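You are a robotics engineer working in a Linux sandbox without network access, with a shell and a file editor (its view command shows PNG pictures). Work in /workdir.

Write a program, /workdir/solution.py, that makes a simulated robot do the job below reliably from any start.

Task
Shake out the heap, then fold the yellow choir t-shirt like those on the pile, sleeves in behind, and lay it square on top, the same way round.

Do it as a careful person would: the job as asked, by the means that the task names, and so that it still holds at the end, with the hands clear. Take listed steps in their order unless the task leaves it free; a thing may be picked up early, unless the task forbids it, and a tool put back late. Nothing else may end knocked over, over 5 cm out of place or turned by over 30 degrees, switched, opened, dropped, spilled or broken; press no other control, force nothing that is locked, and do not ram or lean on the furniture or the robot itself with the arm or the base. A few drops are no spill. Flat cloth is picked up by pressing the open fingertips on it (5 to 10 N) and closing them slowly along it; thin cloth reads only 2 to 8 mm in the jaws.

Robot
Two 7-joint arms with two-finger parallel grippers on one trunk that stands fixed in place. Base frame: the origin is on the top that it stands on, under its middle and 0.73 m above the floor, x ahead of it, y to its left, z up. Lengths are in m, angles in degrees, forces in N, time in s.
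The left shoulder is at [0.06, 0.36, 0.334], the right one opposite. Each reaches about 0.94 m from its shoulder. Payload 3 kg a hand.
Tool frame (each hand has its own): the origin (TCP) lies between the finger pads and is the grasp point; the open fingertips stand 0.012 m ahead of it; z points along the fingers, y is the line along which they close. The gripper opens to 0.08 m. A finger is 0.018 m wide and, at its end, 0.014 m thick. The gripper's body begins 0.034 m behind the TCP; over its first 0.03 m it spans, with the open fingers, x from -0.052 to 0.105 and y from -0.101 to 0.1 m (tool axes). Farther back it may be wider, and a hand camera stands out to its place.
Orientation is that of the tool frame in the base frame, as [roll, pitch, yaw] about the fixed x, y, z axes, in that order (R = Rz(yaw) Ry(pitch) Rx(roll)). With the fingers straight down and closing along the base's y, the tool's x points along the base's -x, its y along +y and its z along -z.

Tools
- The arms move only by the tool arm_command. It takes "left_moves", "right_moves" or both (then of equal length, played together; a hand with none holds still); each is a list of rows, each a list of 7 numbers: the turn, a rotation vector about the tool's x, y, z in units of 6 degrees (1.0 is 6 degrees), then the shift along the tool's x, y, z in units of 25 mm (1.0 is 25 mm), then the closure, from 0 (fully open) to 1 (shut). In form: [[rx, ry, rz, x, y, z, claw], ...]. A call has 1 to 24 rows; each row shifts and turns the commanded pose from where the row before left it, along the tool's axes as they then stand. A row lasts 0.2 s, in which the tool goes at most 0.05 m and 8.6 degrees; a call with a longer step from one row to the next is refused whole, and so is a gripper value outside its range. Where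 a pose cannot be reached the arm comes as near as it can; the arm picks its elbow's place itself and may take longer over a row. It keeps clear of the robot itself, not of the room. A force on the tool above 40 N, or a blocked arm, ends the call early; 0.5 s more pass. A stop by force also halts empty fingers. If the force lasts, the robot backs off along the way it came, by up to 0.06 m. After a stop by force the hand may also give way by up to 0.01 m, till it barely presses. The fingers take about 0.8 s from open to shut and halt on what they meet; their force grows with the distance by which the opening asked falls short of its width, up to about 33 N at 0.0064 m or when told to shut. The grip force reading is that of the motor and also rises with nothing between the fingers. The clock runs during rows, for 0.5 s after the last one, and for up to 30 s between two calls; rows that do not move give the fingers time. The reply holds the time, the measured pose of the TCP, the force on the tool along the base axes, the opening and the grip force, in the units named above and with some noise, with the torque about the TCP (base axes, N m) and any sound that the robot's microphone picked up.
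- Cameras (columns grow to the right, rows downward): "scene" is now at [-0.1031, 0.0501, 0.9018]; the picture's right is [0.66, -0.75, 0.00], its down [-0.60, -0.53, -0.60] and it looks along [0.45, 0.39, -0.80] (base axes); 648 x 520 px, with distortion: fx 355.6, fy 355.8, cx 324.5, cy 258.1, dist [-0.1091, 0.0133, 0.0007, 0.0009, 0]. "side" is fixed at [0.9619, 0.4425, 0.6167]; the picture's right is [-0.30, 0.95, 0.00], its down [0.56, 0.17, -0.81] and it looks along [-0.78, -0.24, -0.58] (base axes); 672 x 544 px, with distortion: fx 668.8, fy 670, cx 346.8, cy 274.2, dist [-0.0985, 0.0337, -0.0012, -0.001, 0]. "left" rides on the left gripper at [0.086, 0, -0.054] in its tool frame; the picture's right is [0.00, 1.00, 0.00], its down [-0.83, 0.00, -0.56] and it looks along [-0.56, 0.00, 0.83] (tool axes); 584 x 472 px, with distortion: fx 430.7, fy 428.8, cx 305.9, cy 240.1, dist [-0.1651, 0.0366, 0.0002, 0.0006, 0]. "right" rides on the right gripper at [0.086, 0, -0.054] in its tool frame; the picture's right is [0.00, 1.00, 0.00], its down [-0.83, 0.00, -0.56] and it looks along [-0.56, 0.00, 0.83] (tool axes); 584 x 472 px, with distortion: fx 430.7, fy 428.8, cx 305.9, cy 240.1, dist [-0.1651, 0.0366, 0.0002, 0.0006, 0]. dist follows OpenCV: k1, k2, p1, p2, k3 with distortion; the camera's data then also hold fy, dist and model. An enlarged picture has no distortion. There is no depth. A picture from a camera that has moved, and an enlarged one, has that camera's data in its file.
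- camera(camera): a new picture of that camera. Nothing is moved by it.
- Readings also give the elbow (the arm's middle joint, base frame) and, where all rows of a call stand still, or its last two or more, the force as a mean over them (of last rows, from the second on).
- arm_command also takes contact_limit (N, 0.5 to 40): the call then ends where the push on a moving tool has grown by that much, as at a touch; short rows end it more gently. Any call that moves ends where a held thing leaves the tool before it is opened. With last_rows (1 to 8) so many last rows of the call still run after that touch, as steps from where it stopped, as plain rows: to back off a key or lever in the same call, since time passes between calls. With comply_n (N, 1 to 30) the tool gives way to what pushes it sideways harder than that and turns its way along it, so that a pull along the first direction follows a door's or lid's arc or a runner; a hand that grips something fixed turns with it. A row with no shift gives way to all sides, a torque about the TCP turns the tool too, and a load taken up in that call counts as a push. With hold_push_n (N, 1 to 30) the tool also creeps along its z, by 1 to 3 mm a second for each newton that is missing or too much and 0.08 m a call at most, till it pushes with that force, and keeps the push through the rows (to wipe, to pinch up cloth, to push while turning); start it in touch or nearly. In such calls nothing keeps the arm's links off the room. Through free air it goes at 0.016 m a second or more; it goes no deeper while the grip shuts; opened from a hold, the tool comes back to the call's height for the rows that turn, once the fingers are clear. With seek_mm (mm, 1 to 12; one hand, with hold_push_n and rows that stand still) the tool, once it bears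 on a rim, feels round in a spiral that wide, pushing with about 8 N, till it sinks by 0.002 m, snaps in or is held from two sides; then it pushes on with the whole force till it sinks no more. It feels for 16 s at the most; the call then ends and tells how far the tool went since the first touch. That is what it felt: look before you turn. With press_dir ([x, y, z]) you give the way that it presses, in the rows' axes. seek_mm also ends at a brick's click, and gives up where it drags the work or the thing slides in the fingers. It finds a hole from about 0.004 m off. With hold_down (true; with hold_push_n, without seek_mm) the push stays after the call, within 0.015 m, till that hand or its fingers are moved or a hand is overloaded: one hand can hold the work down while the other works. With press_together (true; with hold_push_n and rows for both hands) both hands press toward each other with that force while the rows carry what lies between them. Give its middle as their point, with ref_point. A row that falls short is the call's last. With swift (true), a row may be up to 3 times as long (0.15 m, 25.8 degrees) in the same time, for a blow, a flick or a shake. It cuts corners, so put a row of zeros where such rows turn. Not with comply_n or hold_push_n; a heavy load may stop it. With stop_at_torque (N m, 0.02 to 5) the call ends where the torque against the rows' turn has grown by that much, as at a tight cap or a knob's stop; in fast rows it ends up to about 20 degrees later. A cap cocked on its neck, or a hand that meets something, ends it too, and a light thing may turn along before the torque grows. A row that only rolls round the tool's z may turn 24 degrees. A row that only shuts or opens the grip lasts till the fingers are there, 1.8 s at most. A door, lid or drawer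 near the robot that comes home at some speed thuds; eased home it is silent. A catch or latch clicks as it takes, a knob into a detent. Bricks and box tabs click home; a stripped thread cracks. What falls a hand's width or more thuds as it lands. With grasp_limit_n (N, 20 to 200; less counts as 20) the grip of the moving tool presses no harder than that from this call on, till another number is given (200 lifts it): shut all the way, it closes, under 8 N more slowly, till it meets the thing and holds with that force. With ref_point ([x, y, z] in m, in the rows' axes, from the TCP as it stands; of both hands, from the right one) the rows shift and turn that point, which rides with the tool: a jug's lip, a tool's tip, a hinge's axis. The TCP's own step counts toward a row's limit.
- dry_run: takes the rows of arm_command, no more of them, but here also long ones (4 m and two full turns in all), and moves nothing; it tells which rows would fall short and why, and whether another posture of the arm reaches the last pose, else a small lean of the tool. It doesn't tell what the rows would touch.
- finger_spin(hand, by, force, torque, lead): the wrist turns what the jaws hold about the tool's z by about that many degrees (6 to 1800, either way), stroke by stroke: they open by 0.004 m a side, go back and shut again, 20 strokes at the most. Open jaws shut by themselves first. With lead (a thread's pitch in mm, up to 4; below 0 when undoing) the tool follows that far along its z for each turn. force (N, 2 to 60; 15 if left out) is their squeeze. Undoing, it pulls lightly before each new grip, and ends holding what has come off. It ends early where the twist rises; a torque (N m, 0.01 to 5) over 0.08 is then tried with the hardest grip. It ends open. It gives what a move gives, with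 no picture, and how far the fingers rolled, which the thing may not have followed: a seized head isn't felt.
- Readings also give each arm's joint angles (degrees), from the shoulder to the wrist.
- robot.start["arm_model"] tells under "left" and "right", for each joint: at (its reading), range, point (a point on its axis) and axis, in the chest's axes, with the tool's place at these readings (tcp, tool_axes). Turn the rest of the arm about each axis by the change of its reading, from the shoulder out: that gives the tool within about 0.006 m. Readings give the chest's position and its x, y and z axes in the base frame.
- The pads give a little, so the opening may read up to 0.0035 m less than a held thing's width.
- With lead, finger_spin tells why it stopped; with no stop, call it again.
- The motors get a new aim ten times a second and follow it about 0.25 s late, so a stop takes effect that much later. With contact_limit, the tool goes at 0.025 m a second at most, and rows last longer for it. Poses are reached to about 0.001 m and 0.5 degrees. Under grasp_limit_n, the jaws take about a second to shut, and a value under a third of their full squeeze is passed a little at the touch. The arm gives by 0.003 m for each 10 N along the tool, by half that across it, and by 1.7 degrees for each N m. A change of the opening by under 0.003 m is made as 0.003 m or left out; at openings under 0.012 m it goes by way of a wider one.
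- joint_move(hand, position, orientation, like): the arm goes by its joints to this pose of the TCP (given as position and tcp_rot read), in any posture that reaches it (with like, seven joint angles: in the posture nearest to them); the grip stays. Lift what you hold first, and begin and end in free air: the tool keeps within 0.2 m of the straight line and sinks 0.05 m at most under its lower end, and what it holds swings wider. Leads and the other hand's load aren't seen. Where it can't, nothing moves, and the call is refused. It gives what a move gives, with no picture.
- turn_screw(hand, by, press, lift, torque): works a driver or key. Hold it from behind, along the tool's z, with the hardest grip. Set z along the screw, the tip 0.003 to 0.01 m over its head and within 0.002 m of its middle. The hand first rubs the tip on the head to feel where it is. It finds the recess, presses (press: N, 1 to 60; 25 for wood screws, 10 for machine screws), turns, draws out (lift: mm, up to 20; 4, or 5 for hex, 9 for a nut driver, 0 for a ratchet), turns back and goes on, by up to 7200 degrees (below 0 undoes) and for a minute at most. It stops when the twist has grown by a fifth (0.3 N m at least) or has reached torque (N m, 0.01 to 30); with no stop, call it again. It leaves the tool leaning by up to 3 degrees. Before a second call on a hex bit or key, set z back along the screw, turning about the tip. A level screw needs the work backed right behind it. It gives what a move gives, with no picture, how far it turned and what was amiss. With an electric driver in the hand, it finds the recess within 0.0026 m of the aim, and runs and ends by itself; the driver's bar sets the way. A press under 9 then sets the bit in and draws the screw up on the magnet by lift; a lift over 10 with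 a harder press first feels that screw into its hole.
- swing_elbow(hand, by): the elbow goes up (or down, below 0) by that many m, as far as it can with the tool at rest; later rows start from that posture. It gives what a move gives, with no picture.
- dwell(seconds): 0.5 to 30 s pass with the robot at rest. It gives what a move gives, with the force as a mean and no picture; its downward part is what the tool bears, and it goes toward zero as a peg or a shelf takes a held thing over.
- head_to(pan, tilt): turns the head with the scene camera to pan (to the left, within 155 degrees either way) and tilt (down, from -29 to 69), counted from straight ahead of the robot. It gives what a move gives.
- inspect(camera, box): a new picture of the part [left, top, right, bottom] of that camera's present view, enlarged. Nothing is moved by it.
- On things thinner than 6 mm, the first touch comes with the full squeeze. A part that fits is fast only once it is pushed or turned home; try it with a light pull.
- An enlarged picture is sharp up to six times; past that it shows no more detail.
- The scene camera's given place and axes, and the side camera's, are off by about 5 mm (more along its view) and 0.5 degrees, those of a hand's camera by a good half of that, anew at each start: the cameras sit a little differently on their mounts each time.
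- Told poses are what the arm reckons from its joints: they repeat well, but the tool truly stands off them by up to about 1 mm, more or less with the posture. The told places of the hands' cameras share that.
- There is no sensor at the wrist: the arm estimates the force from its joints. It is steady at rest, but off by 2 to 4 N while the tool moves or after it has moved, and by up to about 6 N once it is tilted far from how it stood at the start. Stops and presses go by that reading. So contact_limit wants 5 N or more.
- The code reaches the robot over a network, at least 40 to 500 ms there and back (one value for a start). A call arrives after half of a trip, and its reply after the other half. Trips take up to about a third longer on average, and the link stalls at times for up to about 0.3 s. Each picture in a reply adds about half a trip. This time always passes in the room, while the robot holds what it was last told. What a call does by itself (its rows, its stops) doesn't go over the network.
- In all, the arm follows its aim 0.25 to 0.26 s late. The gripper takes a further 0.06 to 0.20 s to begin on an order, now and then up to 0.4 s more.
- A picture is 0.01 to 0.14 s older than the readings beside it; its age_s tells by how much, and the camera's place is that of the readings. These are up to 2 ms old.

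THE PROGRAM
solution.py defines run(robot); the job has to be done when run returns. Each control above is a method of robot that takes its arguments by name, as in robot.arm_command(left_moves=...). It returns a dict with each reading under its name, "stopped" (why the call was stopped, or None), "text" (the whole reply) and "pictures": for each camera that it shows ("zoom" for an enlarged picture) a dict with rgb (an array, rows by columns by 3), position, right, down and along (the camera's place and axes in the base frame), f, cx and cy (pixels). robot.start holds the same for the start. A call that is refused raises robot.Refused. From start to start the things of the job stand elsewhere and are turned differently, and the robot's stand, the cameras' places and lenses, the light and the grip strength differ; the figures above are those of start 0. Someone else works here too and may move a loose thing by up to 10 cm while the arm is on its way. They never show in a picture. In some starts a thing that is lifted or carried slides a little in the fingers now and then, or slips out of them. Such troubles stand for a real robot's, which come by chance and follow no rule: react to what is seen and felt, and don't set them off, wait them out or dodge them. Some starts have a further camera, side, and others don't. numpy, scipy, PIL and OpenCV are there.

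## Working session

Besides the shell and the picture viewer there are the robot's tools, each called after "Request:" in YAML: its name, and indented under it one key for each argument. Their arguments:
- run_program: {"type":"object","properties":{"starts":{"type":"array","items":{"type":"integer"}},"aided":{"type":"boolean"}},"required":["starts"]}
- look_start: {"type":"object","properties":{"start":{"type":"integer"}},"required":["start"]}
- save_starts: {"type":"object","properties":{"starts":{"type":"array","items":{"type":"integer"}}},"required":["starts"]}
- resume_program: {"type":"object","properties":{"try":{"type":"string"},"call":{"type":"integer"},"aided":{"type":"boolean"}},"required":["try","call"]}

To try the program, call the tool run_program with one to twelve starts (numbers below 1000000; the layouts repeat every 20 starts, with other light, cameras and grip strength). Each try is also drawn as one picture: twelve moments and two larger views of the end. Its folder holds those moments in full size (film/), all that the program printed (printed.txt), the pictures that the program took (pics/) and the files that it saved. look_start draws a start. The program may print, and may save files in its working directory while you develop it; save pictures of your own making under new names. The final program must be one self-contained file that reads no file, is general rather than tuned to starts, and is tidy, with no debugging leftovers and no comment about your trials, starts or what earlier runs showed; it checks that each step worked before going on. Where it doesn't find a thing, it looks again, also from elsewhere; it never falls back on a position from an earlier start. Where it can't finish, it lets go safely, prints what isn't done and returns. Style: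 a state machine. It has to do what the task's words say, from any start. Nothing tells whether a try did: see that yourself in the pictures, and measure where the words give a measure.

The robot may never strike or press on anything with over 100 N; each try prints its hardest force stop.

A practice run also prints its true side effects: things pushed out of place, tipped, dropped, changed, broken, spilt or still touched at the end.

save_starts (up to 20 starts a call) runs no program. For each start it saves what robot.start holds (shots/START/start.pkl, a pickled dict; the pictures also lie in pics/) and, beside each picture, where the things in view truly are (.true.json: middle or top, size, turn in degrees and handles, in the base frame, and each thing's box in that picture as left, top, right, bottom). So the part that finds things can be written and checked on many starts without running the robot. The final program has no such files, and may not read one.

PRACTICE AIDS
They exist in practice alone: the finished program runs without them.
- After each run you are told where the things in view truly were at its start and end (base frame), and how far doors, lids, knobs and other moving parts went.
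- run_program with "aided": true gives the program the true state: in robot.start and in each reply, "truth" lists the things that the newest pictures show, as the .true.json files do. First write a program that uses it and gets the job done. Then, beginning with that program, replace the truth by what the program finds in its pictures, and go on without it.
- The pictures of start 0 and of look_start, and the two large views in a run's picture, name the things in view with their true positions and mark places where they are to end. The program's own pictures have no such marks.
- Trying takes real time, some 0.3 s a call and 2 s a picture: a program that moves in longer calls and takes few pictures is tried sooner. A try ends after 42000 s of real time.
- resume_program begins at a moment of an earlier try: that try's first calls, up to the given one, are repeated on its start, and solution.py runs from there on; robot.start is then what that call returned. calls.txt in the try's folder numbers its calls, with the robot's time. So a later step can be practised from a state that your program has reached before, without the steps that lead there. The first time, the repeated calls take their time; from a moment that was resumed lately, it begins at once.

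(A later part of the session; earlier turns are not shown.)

View /workdir/dev/m_scene0.png

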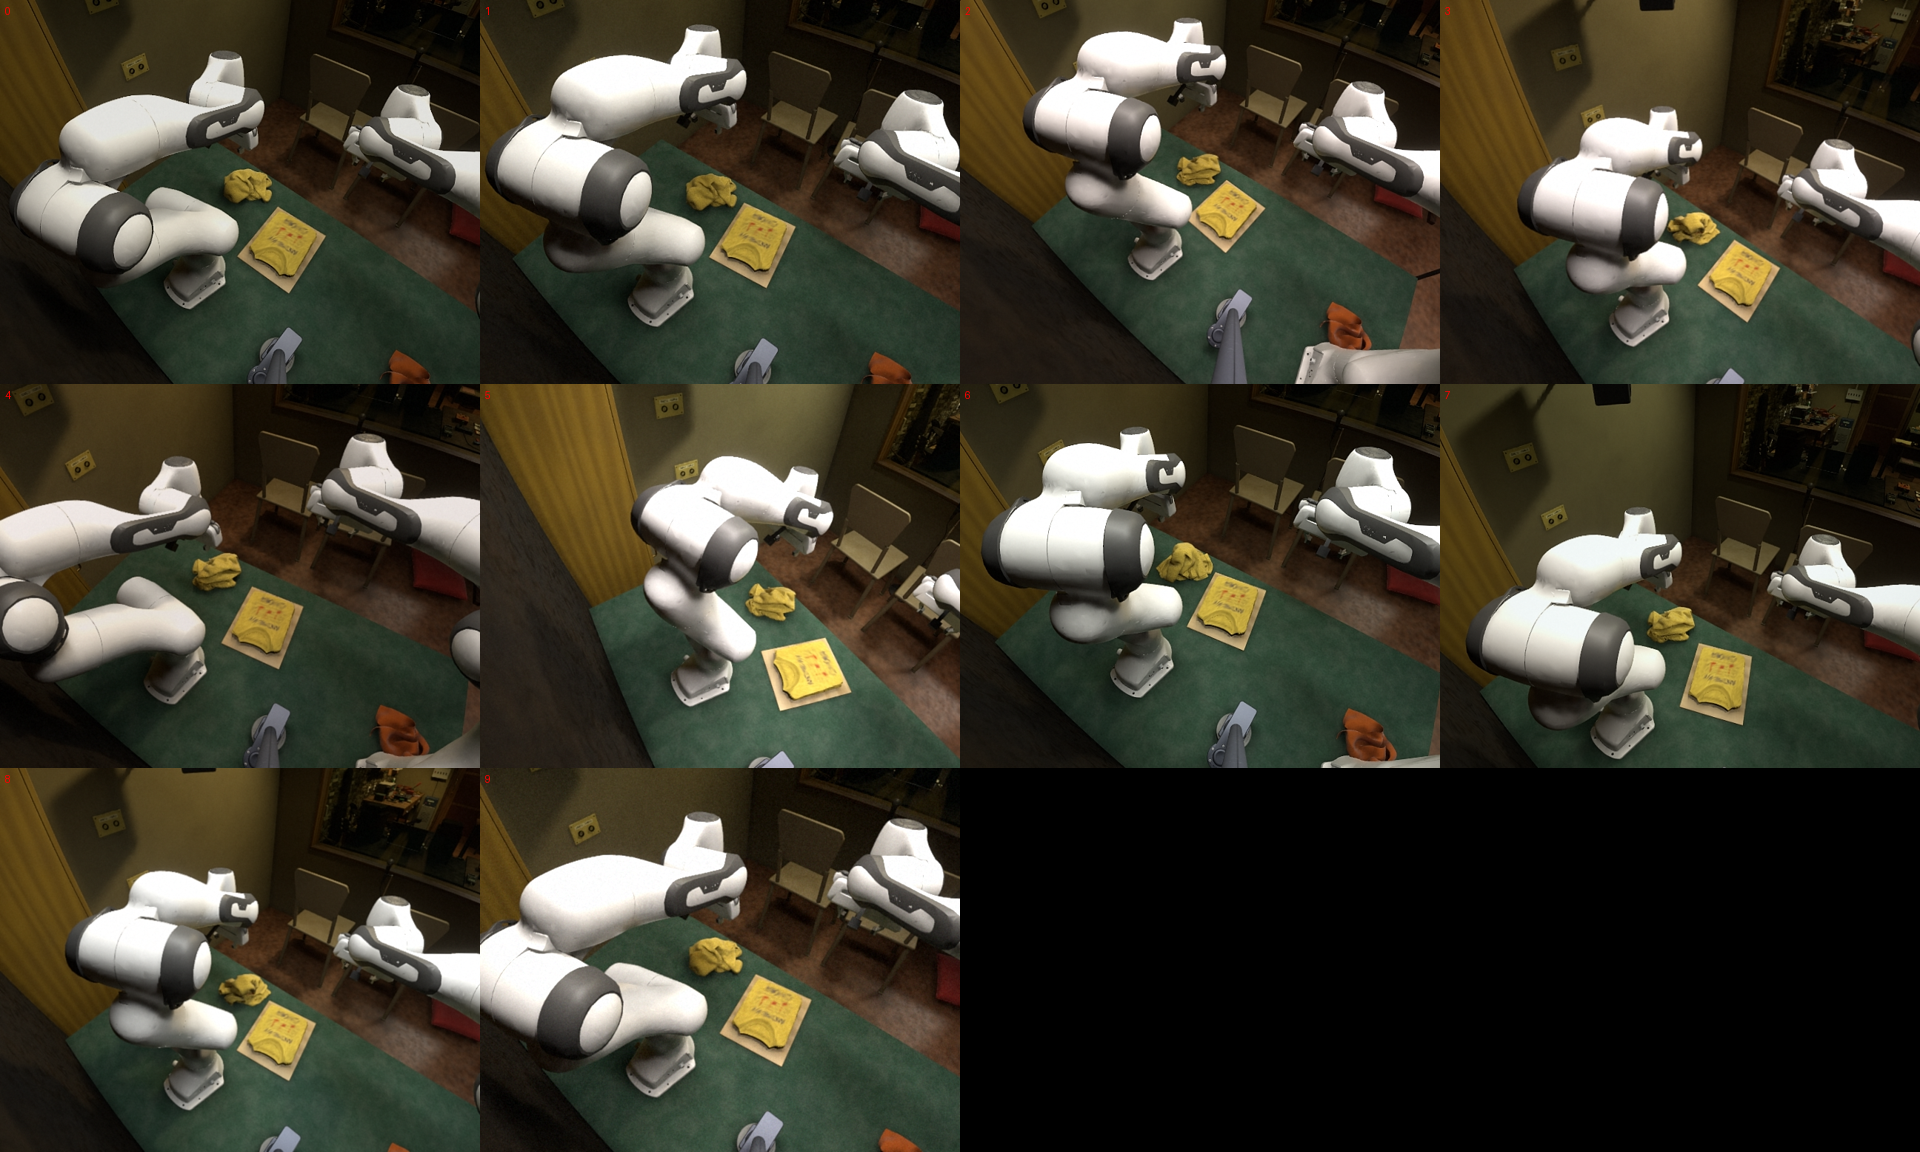

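View /workdir/dev/m_scene1.png

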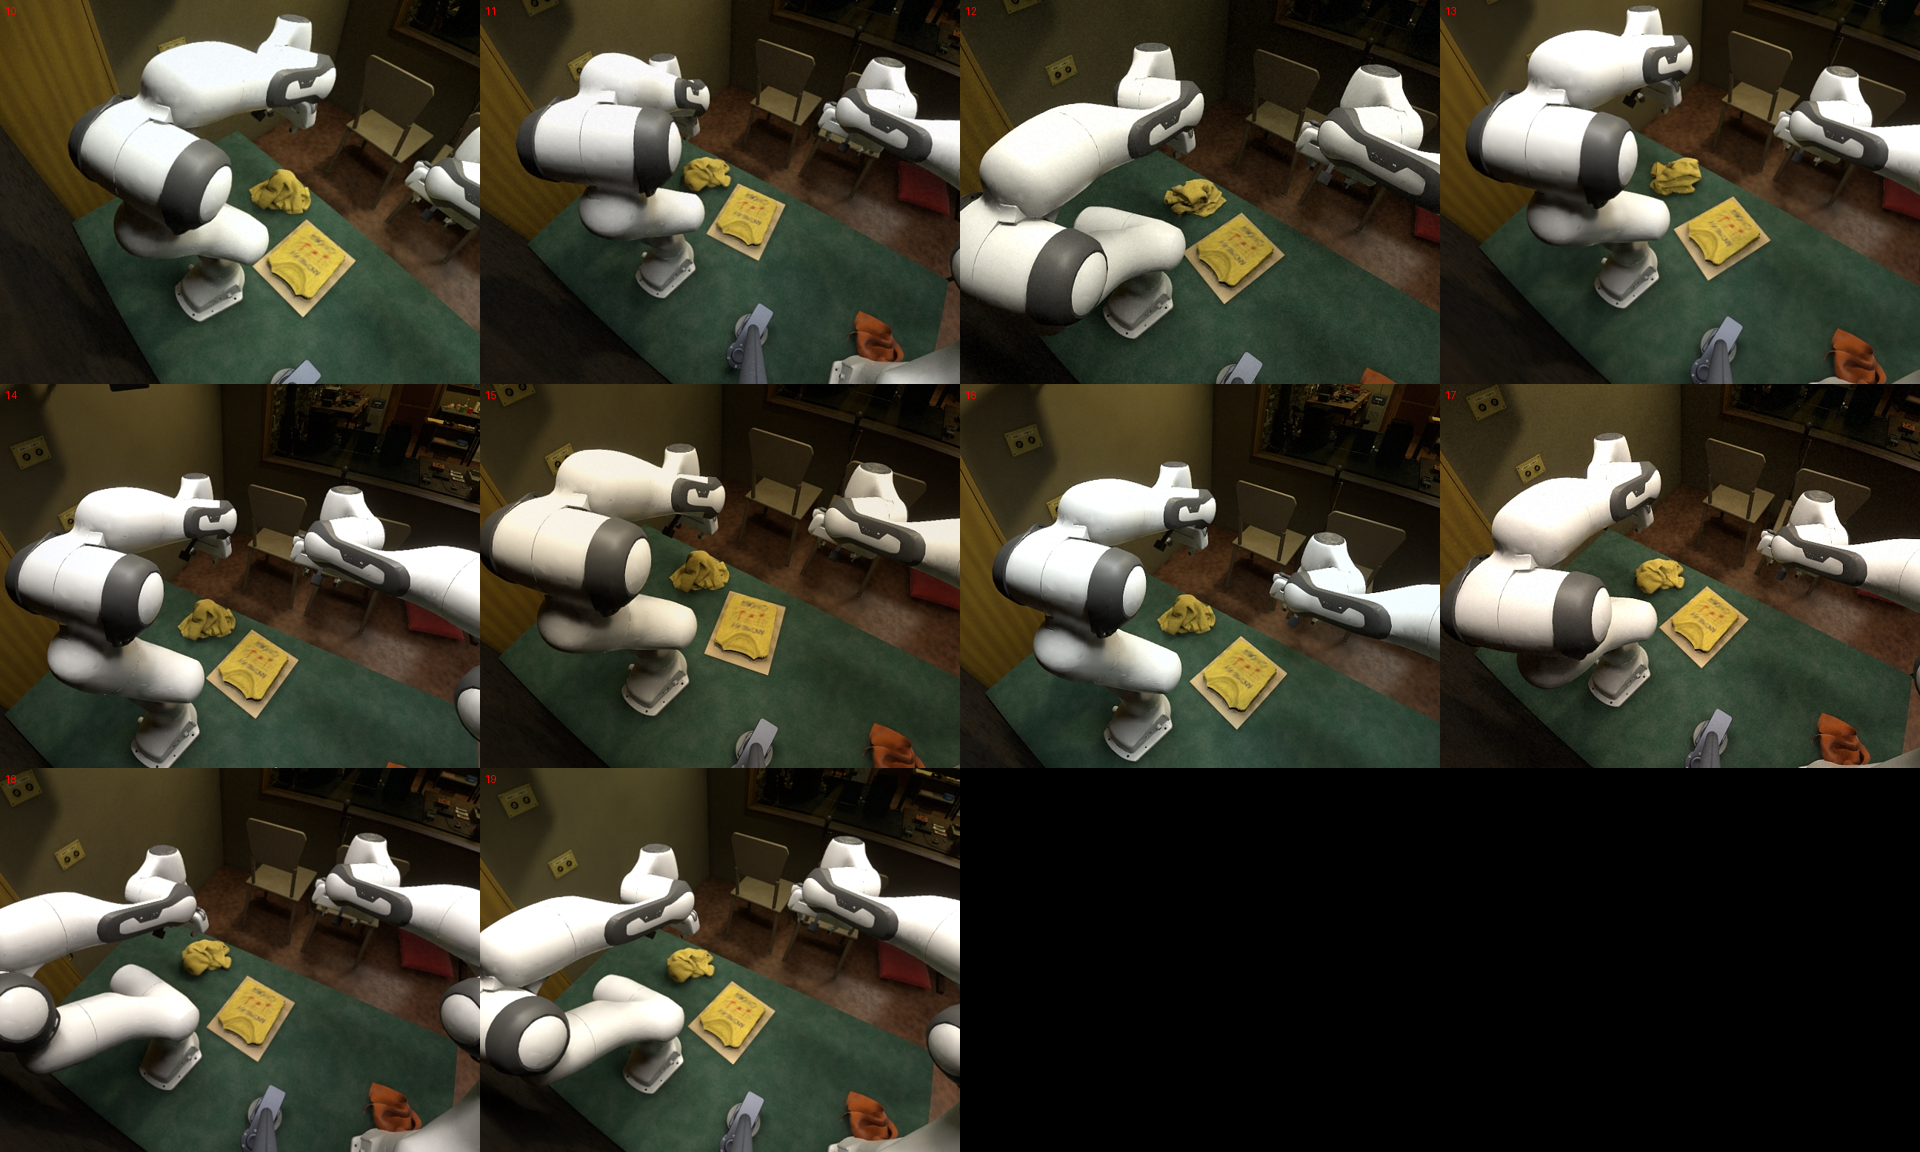

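View /workdir/dev/m_side0.png

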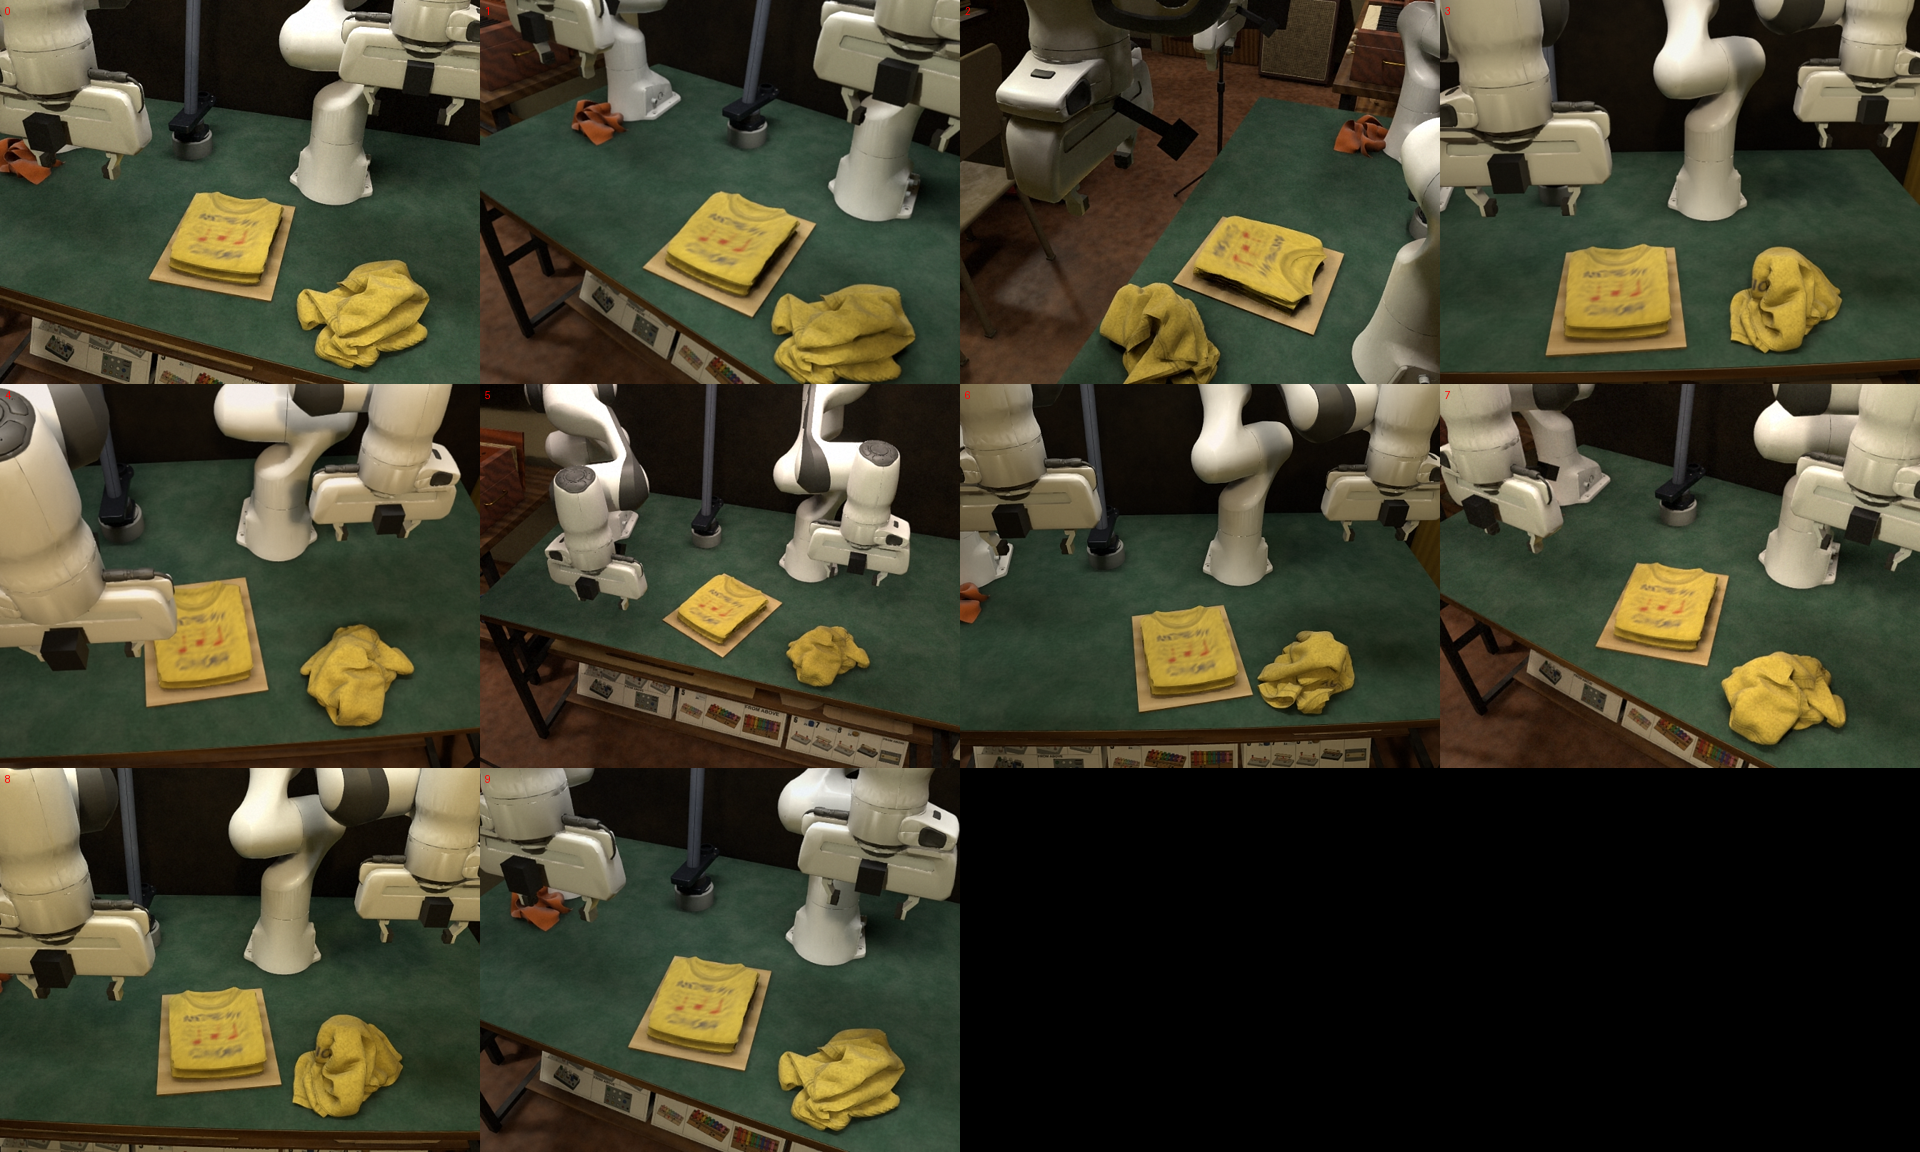

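```bash
cd /workdir; cat > dev/lib0.py <<'EOF'
import time, pickle
import numpy as np
import cv2
from scipy.spatial.transform import Rotation as Rot, Slerp

HANDS = ("left", "right")

def down(yaw=0.0, pitch=0.0, roll=0.0):
    """Fingers down, turned by yaw about z; pitch>0 leans the fingertips forward (+x before yaw)."""
    return (Rot.from_euler("z", yaw, degrees=True) * Rot.from_euler("y", -pitch, degrees=True)
            * Rot.from_euler("x", roll, degrees=True) * Rot.from_matrix(np.diag([-1.0, 1.0, -1.0])))

class Bot:
    def __init__(self, robot):
        self.r = robot
        self.last = robot.start
        self.claw = {h: float(np.clip(1 - self.last[h + "_finger_gap"] / 0.08, 0, 1)) for h in HANDS}
        for h in HANDS:
            if self.claw[h] > 0.8: self.claw[h] = 1.0
            if self.claw[h] < 0.02: self.claw[h] = 0.0
        self.n = 0
        self.t0 = time.time()
    def pos(self, h): return np.array(self.last[h + "_position"], float)
    def rot(self, h): return Rot.from_euler("xyz", self.last[h + "_tcp_rot"], degrees=True)
    def gap(self, h): return self.last[h + "_finger_gap"]
    def force(self, h): return np.array(self.last[h + "_contact_force"], float)
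    def note(self, rep):
        if "left_position" in rep and "right_position" in rep: self.last = rep
        else: self.last = {**self.last, **rep}
        return rep
    def show(self, tag=""):
        L = self.last
        print(f"[{tag}] t={L['time_s']:.1f} real={time.time()-self.t0:.0f} stop={L.get('stopped')}", *[
            f"\n    {h} p={L[h+'_position']} r={L[h+'_tcp_rot']} F={L[h+'_contact_force']} gap={L[h+'_finger_gap']} q={L[h+'_joint angles']}" for h in HANDS], flush=True)
    def rows(self, h, poses):
        p, R = self.pos(h), self.rot(h)
        out = []
        for q, S, c in poses:
            out.append([*(np.degrees((R.inv() * S).as_rotvec()) / 6), *(R.inv().apply(q - p) / 0.025), float(c)])
            p, R = q, S
        return [[float(v) for v in r] for r in out]
    def play(self, paths, **kw):
        n = max(len(v) for v in paths.values())
        paths = {h: list(v) + [v[-1]] * (n - len(v)) for h, v in paths.items()}
        allrows = {h: self.rows(h, v) for h, v in paths.items()}
        for i in range(0, n, 24):
            rep = self.note(self.r.arm_command(**{h + "_moves": v[i:i + 24] for h, v in allrows.items()}, **kw))
            for h, v in paths.items(): self.claw[h] = v[min(i + 23, n - 1)][2]
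            if rep["stopped"]:
                print("STOPPED", rep["stopped"]); break
        return rep
    def go(self, step=0.045, turn=8.0, hold=0, kw=None, **goals):
        """goals: hand=[(pos, rot or None, claw or None), ...] waypoints, played in step."""
        goals = {h: (g if isinstance(g, list) else [g]) for h, g in goals.items()}
        cur = {h: (self.pos(h), self.rot(h), self.claw[h]) for h in goals}
        paths = {h: [] for h in goals}
        for k in range(max(len(g) for g in goals.values())):
            nxt = {}
            for h, g in goals.items():
                w = tuple(g[min(k, len(g) - 1)]) + (None, None)
                nxt[h] = tuple(cur[h][j] if w[j] is None else w[j] for j in range(3))
                nxt[h] = (np.array(nxt[h][0], float),) + nxt[h][1:]
            n = max(1, *[int(np.ceil(max(np.linalg.norm(nxt[h][0] - cur[h][0]) / step,
                    np.degrees((cur[h][1].inv() * nxt[h][1]).magnitude()) / turn) - 1e-6)) for h in goals])
            for h in goals:
                (p, R, c), (q, S, d) = cur[h], nxt[h]
                rv = (R.inv() * S).as_rotvec()
                for i in range(1, n + 1):
                    f = i / n
                    paths[h].append((p + (q - p) * f, R * Rot.from_rotvec(rv * f), c + (d - c) * f))
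            cur = nxt
        for h in goals: paths[h] += [paths[h][-1]] * hold
        return self.play(paths, **(kw or {}))
    def grip(self, n=1, **claws):
        return self.play({h: [(self.pos(h), self.rot(h), self.claw[h] + (c - self.claw[h]) * (i + 1) / n) for i in range(n)] for h, c in claws.items()})
    def cam(self, name, tag=None):
        rep = self.r.camera(camera=name)
        pic = rep["pictures"][name]
        if tag:
            pickle.dump({"pic": pic, "truth": rep.get("truth"), "read": {k: v for k, v in self.last.items() if k != "pictures"}}, open(f"{tag}_{name}.pkl", "wb"))
        if rep.get("truth"):
            for t in rep["truth"] if isinstance(rep["truth"], list) else rep["truth"].get("things", []):
                if t["name"].startswith("yellow"): print("   truth", tag, {k: v for k, v in t.items() if k not in ("name", "box")})
        return pic
    def head(self, pan, tilt): return self.note(self.r.head_to(pan=pan, tilt=tilt))
EOF
cat > dev/e1.py <<'EOF'
def run(robot):
    b = Bot(robot)
    b.show("start")
    rep = b.go(left=([0.33, 0.22, 0.33], down(0)), right=([0.35, -0.45, 0.35], down(0)))
    print(rep["text"]); print(rep.keys(), rep["pictures"].keys())
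    b.show("moved")
    b.cam("left", "a")
    b.go(left=([0.42, 0.47, 0.25], down(0)), right=([0.25, -0.65, 0.35], down(0)))
    b.show("moved2")
    print(b.head(0, 65)["text"])
    b.cam("scene", "b")
    b.head(-40, 60)
    b.cam("scene", "c")
    b.head(0, 55)
    b.go(left=([0.42, 0.47, 0.08], down(0)))
    b.show("above")
    rep = b.go(step=0.02, left=([0.42, 0.47, 0.035], down(0)))
    b.show("down")
    b.grip(left=1.0)
    b.show("grip")
    b.go(left=[([0.42, 0.47, 0.65], down(0))])
    b.show("up")
    b.cam("side", "d")
    b.go(left=[([0.42, -0.1, 0.65], down(0))])
    b.show("over")
    b.cam("scene", "e")
    b.cam("side", "e")
EOF
cat dev/lib0.py dev/e1.py > solution.py
```

```text
(no output)
```

Request:
run_program:
  starts: [0]
  aided: true

```text
start 0: the program ran to its end; ended at 27 s after 16 calls; force stops 0; side effects: choir tee is still touched; picture: runs/002_start0/film.png
truly, at the start (base frame, m): yellow choir t-shirt middle [0.422, 0.481, 0.03], its own corners (two of the hem, then the upper outer ends) [[0.432, 0.512, 0.002], [0.444, 0.454, 0.002], [0.433, 0.37, 0.001], [0.373, 0.517, 0.001]], the middle of its top edge [0.415, 0.463, 0.052], 20% lying open; folded choir t-shirt middle [0.306, 0.203, 0.037], turned 95.0 degrees; folded choir t-shirt middle [0.303, 0.199, 0.016], turned 93.0 degrees; shirt board middle [0.307, 0.202, 0.003], turned 94.0 degrees
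truly, at the end (base frame, m): yellow choir t-shirt middle [0.418, -0.097, 0.592], its own corners (two of the hem, then the upper outer ends) [[0.436, -0.078, 0.426], [0.433, -0.119, 0.526], [0.397, -0.152, 0.569], [0.357, -0.086, 0.502]], the middle of its top edge [0.422, -0.109, 0.661], 13% lying open
truly, parts that move: brown master box left back ear turns from 90 (shut) to 0 (open) degrees: 0 at the start, 0 to 0 on the way, 0 at the end; brown master box left lid wing turns from 90 (shut) to 0 (open) degrees: 0 at the start, 0 to 0 on the way, 0 at the end
op=None 
    left p=[0.4211, 0.4707, 0.0805] r=[-179.8, 0.2, 179.8] F=[0.5, -1.4, 0.8] gap=0.0799 q=[-12.6, 6.1, -3.9, 159.8, 2.7, 14.1, -19.4] 
    right p=[0.249, -0.65, 0.3499] r=[180.0, 0.1, 180.0] F=[0.6, 1.4, -0.5] gap=0.0799 q=[-3.4, -54.0, -44.2, 148.7, -35.1, 78.3, -25.2]
[down] t=16.0 real=60 stop=None 
    left p=[0.4198, 0.4703, 0.035] r=[179.6, 0.2, -179.8] F=[0.0, -0.2, 2.7] gap=0.0799 q=[-13.0, 16.0, -2.7, 158.2, 4.4, 5.6, -19.8] 
    right p=[0.249, -0.65, 0.3499] r=[180.0, 0.1, 180.0] F=[0.3, 1.4, -0.9] gap=0.0799 q=[-3.4, -54.0, -44.2, 148.7, -35.1, 78.3, -25.2]
[grip] t=18.5 real=119 stop=None 
    left p=[0.4199, 0.4699, 0.0351] r=[179.7, 0.0, -179.6] F=[0.9, -1.3, 1.5] gap=0.0135 q=[-13.1, 15.9, -2.6, 158.1, 4.5, 6.0, -19.8] 
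    right p=[0.249, -0.65, 0.3499] r=[180.0, 0.1, 180.0] F=[0.1, 1.4, -0.8] gap=0.0799 q=[-3.4, -53.9, -44.2, 148.7, -35.1, 78.3, -25.2]
[up] t=22.0 real=214 stop=None 
    left p=[0.4204, 0.4698, 0.6495] r=[-179.8, -0.2, 179.6] F=[1.4, -1.2, -1.2] gap=0.0132 q=[-11.5, -23.2, -3.7, 94.7, -1.4, 108.7, -15.8] 
    right p=[0.249, -0.65, 0.35] r=[180.0, 0.1, 180.0] F=[0.9, 1.4, 0.1] gap=0.0799 q=[-3.4, -54.0, -44.1, 148.7, -35.1, 78.3, -25.2]
   truth d {'centre': [0.417, 0.471, 0.595], 'corners': [[0.328, 0.457, 0.572], [0.481, 0.392, 0.55], [0.505, 0.476, 0.516], [0.387, 0.545, 0.59]], 'top_z': 0.683, 'own_corners': [[0.435, 0.486, 0.432], [0.429, 0.449, 0.531], [0.395, 0.416, 0.571], [0.354, 0.481, 0.505]], 'lies_open': 0.13, 'neck': [0.422, 0.46, 0.662]}
[over] t=26.1 real=316 stop=None 
    left p=[0.4209, -0.0987, 0.6477] r=[179.8, 0.3, 180.0] F=[2.2, -0.1, -0.6] gap=0.0135 q=[36.1, 31.2, 41.9, 27.9, -25.4, 125.2, 58.3] 
    right p=[0.249, -0.65, 0.35] r=[180.0, 0.1, 180.0] F=[-0.6, 1.6, -1.6] gap=0.0799 q=[-3.5, -53.9, -44.1, 148.7, -35.1, 78.3, -25.2]
   truth e {'centre': [0.419, -0.096, 0.592], 'corners': [[0.329, -0.113, 0.569], [0.489, -0.168, 0.546], [0.506, -0.084, 0.513], [0.388, -0.024, 0.588]], 'top_z': 0.681, 'own_corners': [[0.44, -0.074, 0.426], [0.433, -0.117, 0.525], [0.397, -0.152, 0.568], [0.356, -0.089, 0.501]], 'lies_open': 0.13, 'neck': [0.423, -0.109, 0.661]}
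   truth e {'centre': [0.418, -0.099, 0.592], 'corners': [[0.329, -0.114, 0.569], [0.489, -0.174, 0.551], [0.503, -0.092, 0.511], [0.387, -0.026, 0.597]], 'top_z': 0.681, 'own_corners': [[0.433, -0.095, 0.425], [0.433, -0.122, 0.526], [0.397, -0.153, 0.569], [0.355, -0.091, 0.502]], 'lies_open': 0.13, 'neck': [0.422, -0.109, 0.661]}
```

```bash
cd /workdir; ls runs runs/002_start0 runs/002_start0/pics runs/002_start0/film; head -60 runs/002_start0/printed.txt | cut -c1-260; cat runs/002_start0/calls.txt | cut -c1-200
```

```text
runs:
002_start0

runs/002_start0:
a_left.pkl
b_scene.pkl
c_scene.pkl
calls.txt
d_side.pkl
e_scene.pkl
e_side.pkl
film
film.png
pics
printed.txt
solution.py

runs/002_start0/film:
00_0s.png
01_7s.png
02_7s.png
03_9s.png
04_11s.png
05_11s.png
06_18s.png
07_18s.png
08_26s.png
09_26s.png
10_26s.png
11_27s.png

runs/002_start0/pics:
000_left.json
000_left.png
000_right.json
000_right.png
000_scene.json
000_scene.png
000_side.json
000_side.png
002_left.json
002_left.png
006_scene.json
006_scene.png
008_scene.json
008_scene.png
015_side.json
015_side.png
018_scene.json
018_scene.png
019_side.json
019_side.png
[start] t=0.0 real=0 stop=None 
    left p=[0.3312, 0.4784, 0.334] r=[-180.0, -0.1, 179.9] F=[-0.1, 0.1, 0.0] gap=0.0799 q=[-13.6, -48.4, -9.0, 159.6, -7.2, 68.7, -17.1] 
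    right p=[0.5512, 0.0971, 0.3086] r=[179.9, 0.1, 180.0] F=[0.0, 0.2, 0.1] gap=0.0799 q=[38.5, 22.7, 5.2, 91.0, -2.2, 66.3, 44.2]
time_s: 4.0
left_position: [0.3299, 0.2199, 0.3299]
left_tcp_rot: [-180.0, -0.1, 179.9]
left_contact_force: [1.2, 0.6, 0.0]
left_ft_torque: [0.1, 0.11, -0.02]
left_finger_gap: 0.0799
left_grasp_force: 0.2
left_joint angles: [6.3, -48.3, 19.2, 158.7, 15.3, 68.8, 13.6]
left_elbow: [-0.1258, 0.353, 0.6029]
right_position: [0.351, -0.4504, 0.3515]
right_tcp_rot: [180.0, 0.1, -179.9]
right_contact_force: [0.2, 0.6, -0.8]
right_ft_torque: [0.05, -0.03, -0.04]
right_finger_gap: 0.0799
right_grasp_force: 0.1
right_joint angles: [9.0, -50.4, -22.4, 155.7, -17.9, 73.1, -0.5]
right_elbow: [-0.1272, -0.422, 0.5941]
left joints allow a turn about the tool's z of: [290.0, -140.0]
right joints allow a turn about the tool's z of: [190.0, -250.0]
chest position: [0.0, 0.0, 0.334]
chest axes: [[1.0, 0.0, 0.0], [0.0, 1.0, 0.0], [0.0, 0.0, 1.0]]
head pan, tilt: [41.4, 53.4]
dict_keys(['stopped', 'text', 'time_s', 'left_position', 'left_tcp_rot', 'left_contact_force', 'left_ft_torque', 'left_finger_gap', 'left_grasp_force', 'left_joint angles', 'left_elbow', 'right_position', 'right_tcp_rot', 'right_contact_force', 'right_ft_torqu
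[moved] t=4.0 real=7 stop=None 
    left p=[0.3299, 0.2199, 0.3299] r=[-180.0, -0.1, 179.9] F=[1.2, 0.6, 0.0] gap=0.0799 q=[6.3, -48.3, 19.2, 158.7, 15.3, 68.8, 13.6] 
    right p=[0.351, -0.4504, 0.3515] r=[180.0, 0.1, -179.9] F=[0.2, 0.6, -0.8] gap=0.0799 q=[9.0, -50.4, -22.4, 155.7, -17.9, 73.1, -0.5]
   truth a {'centre': [0.422, 0.481, 0.03], 'corners': [[0.322, 0.481, 0.016], [0.429, 0.365, 0.01], [0.525, 0.458, 0.002], [0.435, 0.575, 0.011]], 'top_z': 0.09, 'own_corners': [[0.432, 0.512, 0.002], [0.444, 0.454, 0.002], [0.433, 0.37, 0.001], [0.373, 0.517
[moved2] t=7.4 real=14 stop=None 
    left p=[0.419, 0.4696, 0.2504] r=[-179.9, 0.1, -179.7] F=[2.3, -0.2, 0.0] gap=0.0799 q=[-13.8, -23.7, -3.4, 156.2, -1.7, 47.4, -15.4] 
    right p=[0.2489, -0.65, 0.3499] r=[180.0, 0.1, 180.0] F=[2.2, 1.4, -0.6] gap=0.0799 q=[-3.4, -54.0, -44.2, 148.7, -35.1, 78.3, -25.1]
time_s: 9.1
left_position: [0.419, 0.4695, 0.2503]
left_tcp_rot: [-179.9, 0.0, -179.7]
left_contact_force: [2.5, -0.2, 0.0]
left_ft_torque: [0.11, 0.14, -0.02]
left_finger_gap: 0.0799
left_grasp_force: 0.0
left_joint angles: [-13.8, -23.6, -3.4, 156.2, -1.7, 47.4, -15.4]
left_elbow: [0.0089, 0.352, 0.6571]
right_position: [0.2491, -0.65, 0.35]
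right_tcp_rot: [180.0, 0.1, 180.0]
right_contact_force: [2.3, 1.4, -0.8]
right_ft_torque: [-0.02, 0.25, -0.01]
right_finger_gap: 0.0799
right_grasp_force: 0.1
right_joint angles: [-3.4, -54.0, -44.2, 148.7, -35.1, 78.3, -25.2]
right_elbow: [-0.1641, -0.4038, 0.5681]
chest position: [0.0, 0.0, 0.334]
chest axes: [[1.0, 0.0, 0.0], [0.0, 1.0, 0.0], [0.0, 0.0, 1.0]]
head pan, tilt: [0.1, 65.0]
   truth b {'centre': [0.422, 0.481, 0.03], 'corners': [[0.322, 0.481, 0.016], [0.429, 0.365, 0.01], [0.525, 0.458, 0.002], [0.435, 0.575, 0.011]], 'top_z': 0.09, 'own_corners': [[0.432, 0.512, 0.002], [0.444, 0.454, 0.002], [0.433, 0.37, 0.001], [0.373, 0.517
   truth c {'centre': [0.422, 0.481, 0.03], 'corners': [[0.322, 0.481, 0.016], [0.429, 0.365, 0.01], [0.525, 0.458, 0.002], [0.435, 0.575, 0.011]], 'top_z': 0.09, 'own_corners': [[0.432, 0.512, 0.002], [0.444, 0.454, 0.002], [0.433, 0.37, 0.001], [0.373, 0.517
[above] t=14.7 real=37 stop=None 
    left p=[0.4211, 0.4707, 0.0805] r=[-179.8, 0.2, 179.8] F=[0.5, -1.4, 0.8] gap=0.0799 q=[-12.6, 6.1, -3.9, 159.8, 2.7, 14.1, -19.4] 
    right p=[0.249, -0.65, 0.3499] r=[180.0, 0.1, 180.0] F=[0.6, 1.4, -0.5] gap=0.0799 q=[-3.4, -54.0, -44.2, 148.7, -35.1, 78.3, -25.2]
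[down] t=16.0 real=60 stop=None 
    left p=[0.4198, 0.4703, 0.035] r=[179.6, 0.2, -179.8] F=[0.0, -0.2, 2.7] gap=0.0799 q=[-13.0, 16.0, -2.7, 158.2, 4.4, 5.6, -19.8] 
1 4.0 s arm_command
2 4.3 s camera
3 7.4 s arm_command
4 9.1 s head_to
5 9.3 s camera
6 11.1 s head_to
7 11.3 s camera
8 13.2 s head_to
9 14.7 s arm_command
10 16.0 s arm_command
11 18.5 s arm_command
12 22.0 s arm_command
13 22.3 s camera
14 26.1 s arm_command
15 26.4 s camera
16 26.7 s camera
```

View /workdir/runs/002_start0/film.png

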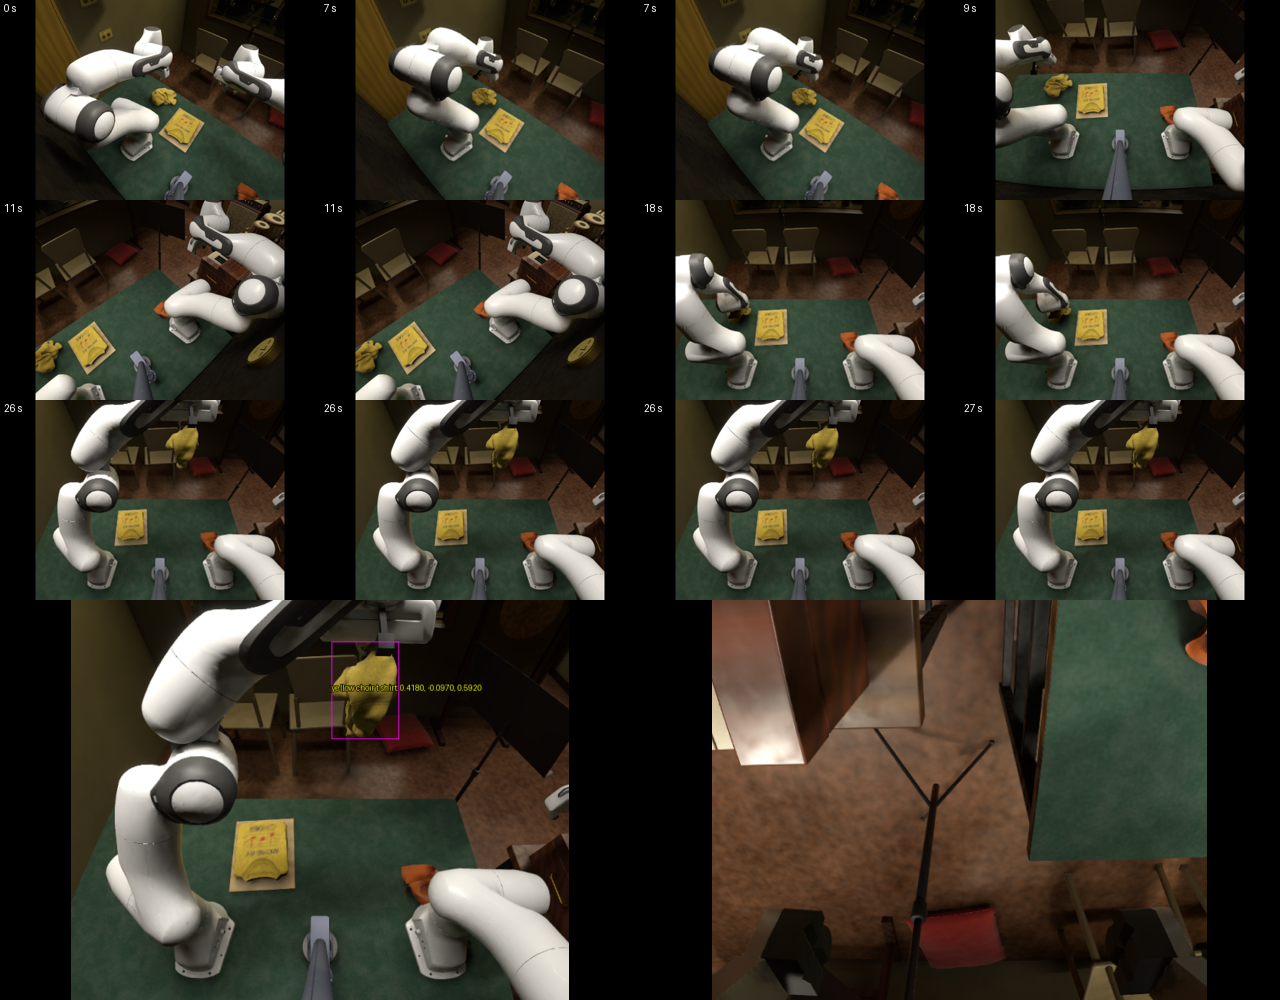

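```bash
cd /workdir; cat > dev/vis.py <<'EOF'
import pickle, numpy as np, cv2, json, glob
from PIL import Image
def load(p):
    if p.endswith('.pkl'): return pickle.load(open(p,'rb'))['pic']
    d=json.load(open(p[:-4]+'.json')); d={k:(np.array(v) if isinstance(v,list) else v) for k,v in d.items()}
    d['rgb']=np.array(Image.open(p).convert('RGB')); return d
def project(pic,P):
    P=np.asarray(P,float)-pic['position']
    z=P@pic['along']; x=P@pic['right']/z; y=P@pic['down']/z
    if pic.get('dist') is not None:
        k1,k2,p1,p2,k3=pic['dist']; r2=x*x+y*y; s=1+k1*r2+k2*r2*r2+k3*r2**3
        x,y=x*s+2*p1*x*y+p2*(r2+2*x*x), y*s+p1*(r2+2*y*y)+2*p2*x*y
    return np.stack([pic['f']*x+pic['cx'],pic.get('fy',pic['f'])*y+pic['cy']],-1)
def top(pic,x0,x1,y0,y1,res=0.002,z=0.0,grid=True):
    xs=np.arange(x1,x0,-res); ys=np.arange(y1,y0,-res)
    X,Y=np.meshgrid(xs,ys,indexing='ij')
    uv=project(pic,np.stack([X,Y,np.full_like(X,z)],-1)).astype(np.float32)
    im=cv2.remap(pic['rgb'],uv[...,0],uv[...,1],cv2.INTER_CUBIC)
    if grid:
        for x in np.arange(np.ceil(x0*10)/10,x1,0.1):
            r=int(round((x1-x)/res)); im[r:r+1,::4]=255; cv2.putText(im,f'{x:.1f}',(2,r-2),0,0.35,(255,255,255))
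        for y in np.arange(np.ceil(y0*10)/10,y1,0.1):
            c=int(round((y1-y)/res)); im[::4,c:c+1]=255; cv2.putText(im,f'{y:.1f}',(c+2,10),0,0.35,(255,255,255))
    return im
def tile(ims,cols,labels=None):
    h=max(i.shape[0] for i in ims); w=max(i.shape[1] for i in ims)
    rows=(len(ims)+cols-1)//cols
    W=np.zeros((h*rows,w*cols,3),np.uint8)
    for k,i in enumerate(ims):
        i=np.ascontiguousarray(i if i.ndim==3 else np.stack([i]*3,-1))
        if labels: cv2.putText(i,str(labels[k]),(4,14),0,0.5,(255,60,60),1)
        W[(k//cols)*h:(k//cols)*h+i.shape[0],(k%cols)*w:(k%cols)*w+i.shape[1]]=i
    return W
def save(im,p='/workdir/dev/v.png'): Image.fromarray(im).save(p)
EOF
cd dev; python3 -c "
from vis import *
R='../runs/002_start0/'
a=top(load(R+'b_scene.pkl'),-0.3,0.65,-0.7,0.9)
b=load(R+'a_left.pkl')['rgb']
c=load(R+'d_side.pkl')['rgb']
d=top(load(R+'a_left.pkl'),0.15,0.5,0.0,0.4,res=0.0008,z=0.048)
save(tile([a,b,top(load('../shots/2/pics/000_scene.png'),-0.3,0.65,-0.7,0.9),d],2))
"
```

```text
(no output)
```

View /workdir/dev/v.png

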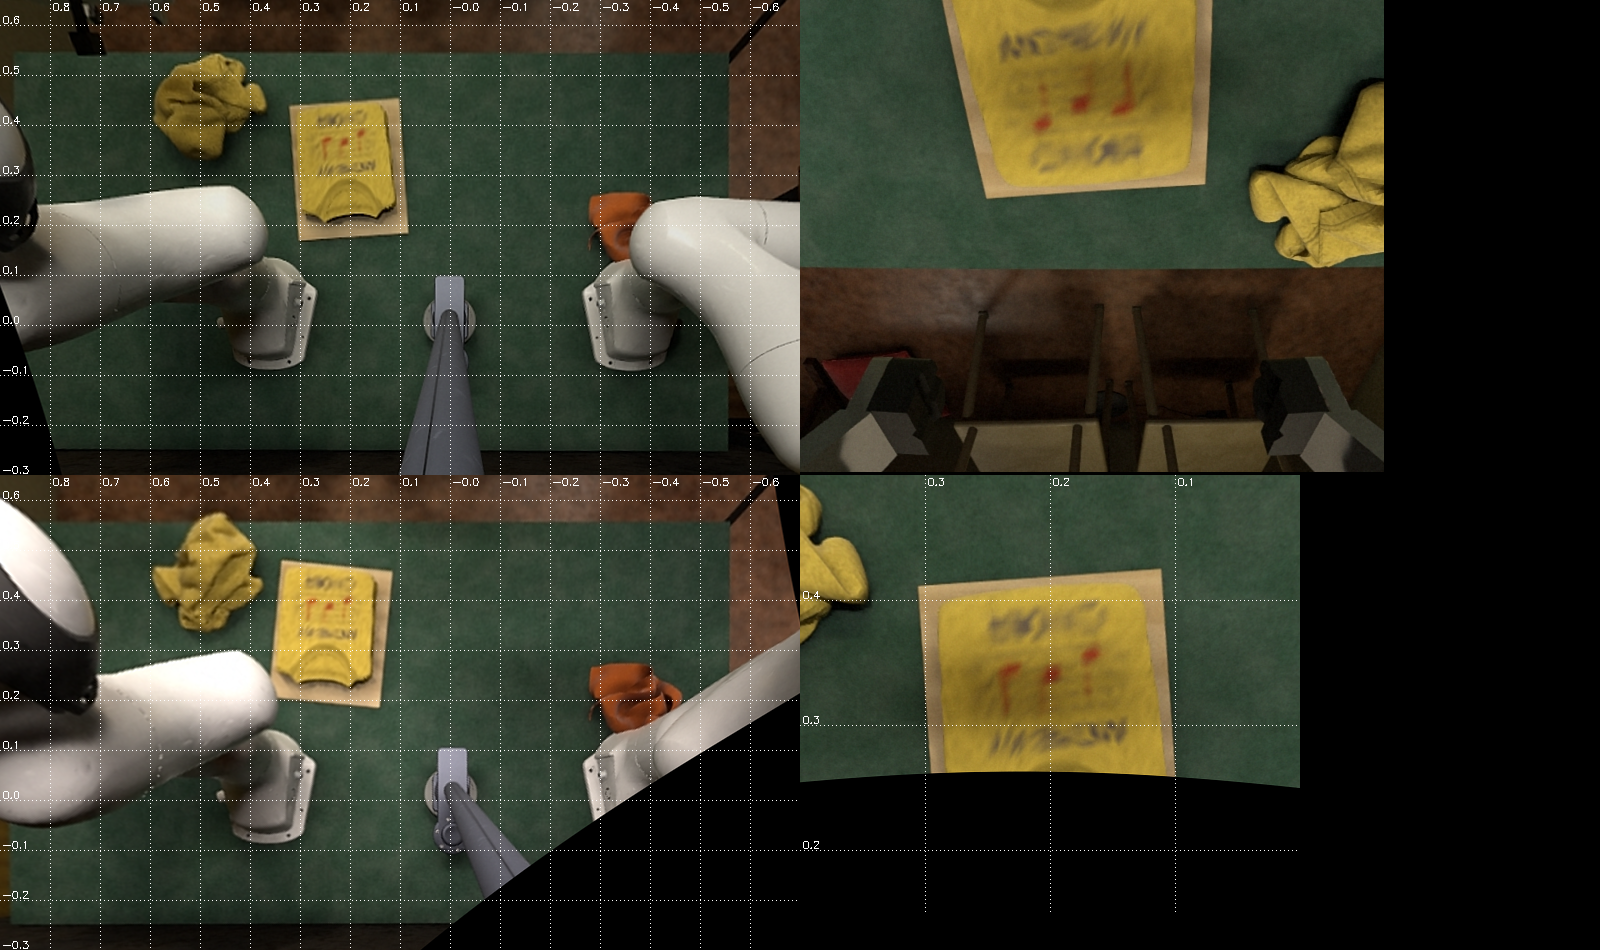

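```bash
cd /workdir; cat > dev/e2.py <<'EOF'
def run(robot):
    t0 = time.time()
    b = Bot(robot)
    b.go(left=([0.42, 0.47, 0.30], down(0, -20)), right=([0.42, -0.1, 0.35], down(0, -20)))
    b.go(left=([0.42, 0.50, 0.30], down(0, -20)), right=([0.33, 0.18, 0.33], down(0, -33)))
    b.cam("right", "a")
    b.cam("left", "a")
    b.go(left=([0.25, 0.62, 0.35], down(30)), right=([0.2, -0.62, 0.35], down(-30)))
    b.head(0, 65)
    b.cam("scene", "b")
    rep = robot.inspect(camera="scene", box=[180, 170, 500, 370])
    pickle.dump({"pic": rep["pictures"]["zoom"], "truth": rep.get("truth")}, open("b_zoom.pkl", "wb"))
    print("REAL %.0f %.0f sim %.1f" % (t0 % 10000, time.time() % 10000, b.last["time_s"]))
EOF
sed -i 's/if rep.get("truth"):/if rep.get("truth") and getattr(self, "verbose", False):/' dev/lib0.py
cat dev/lib0.py dev/e2.py > solution.py
```

```text
(no output)
```

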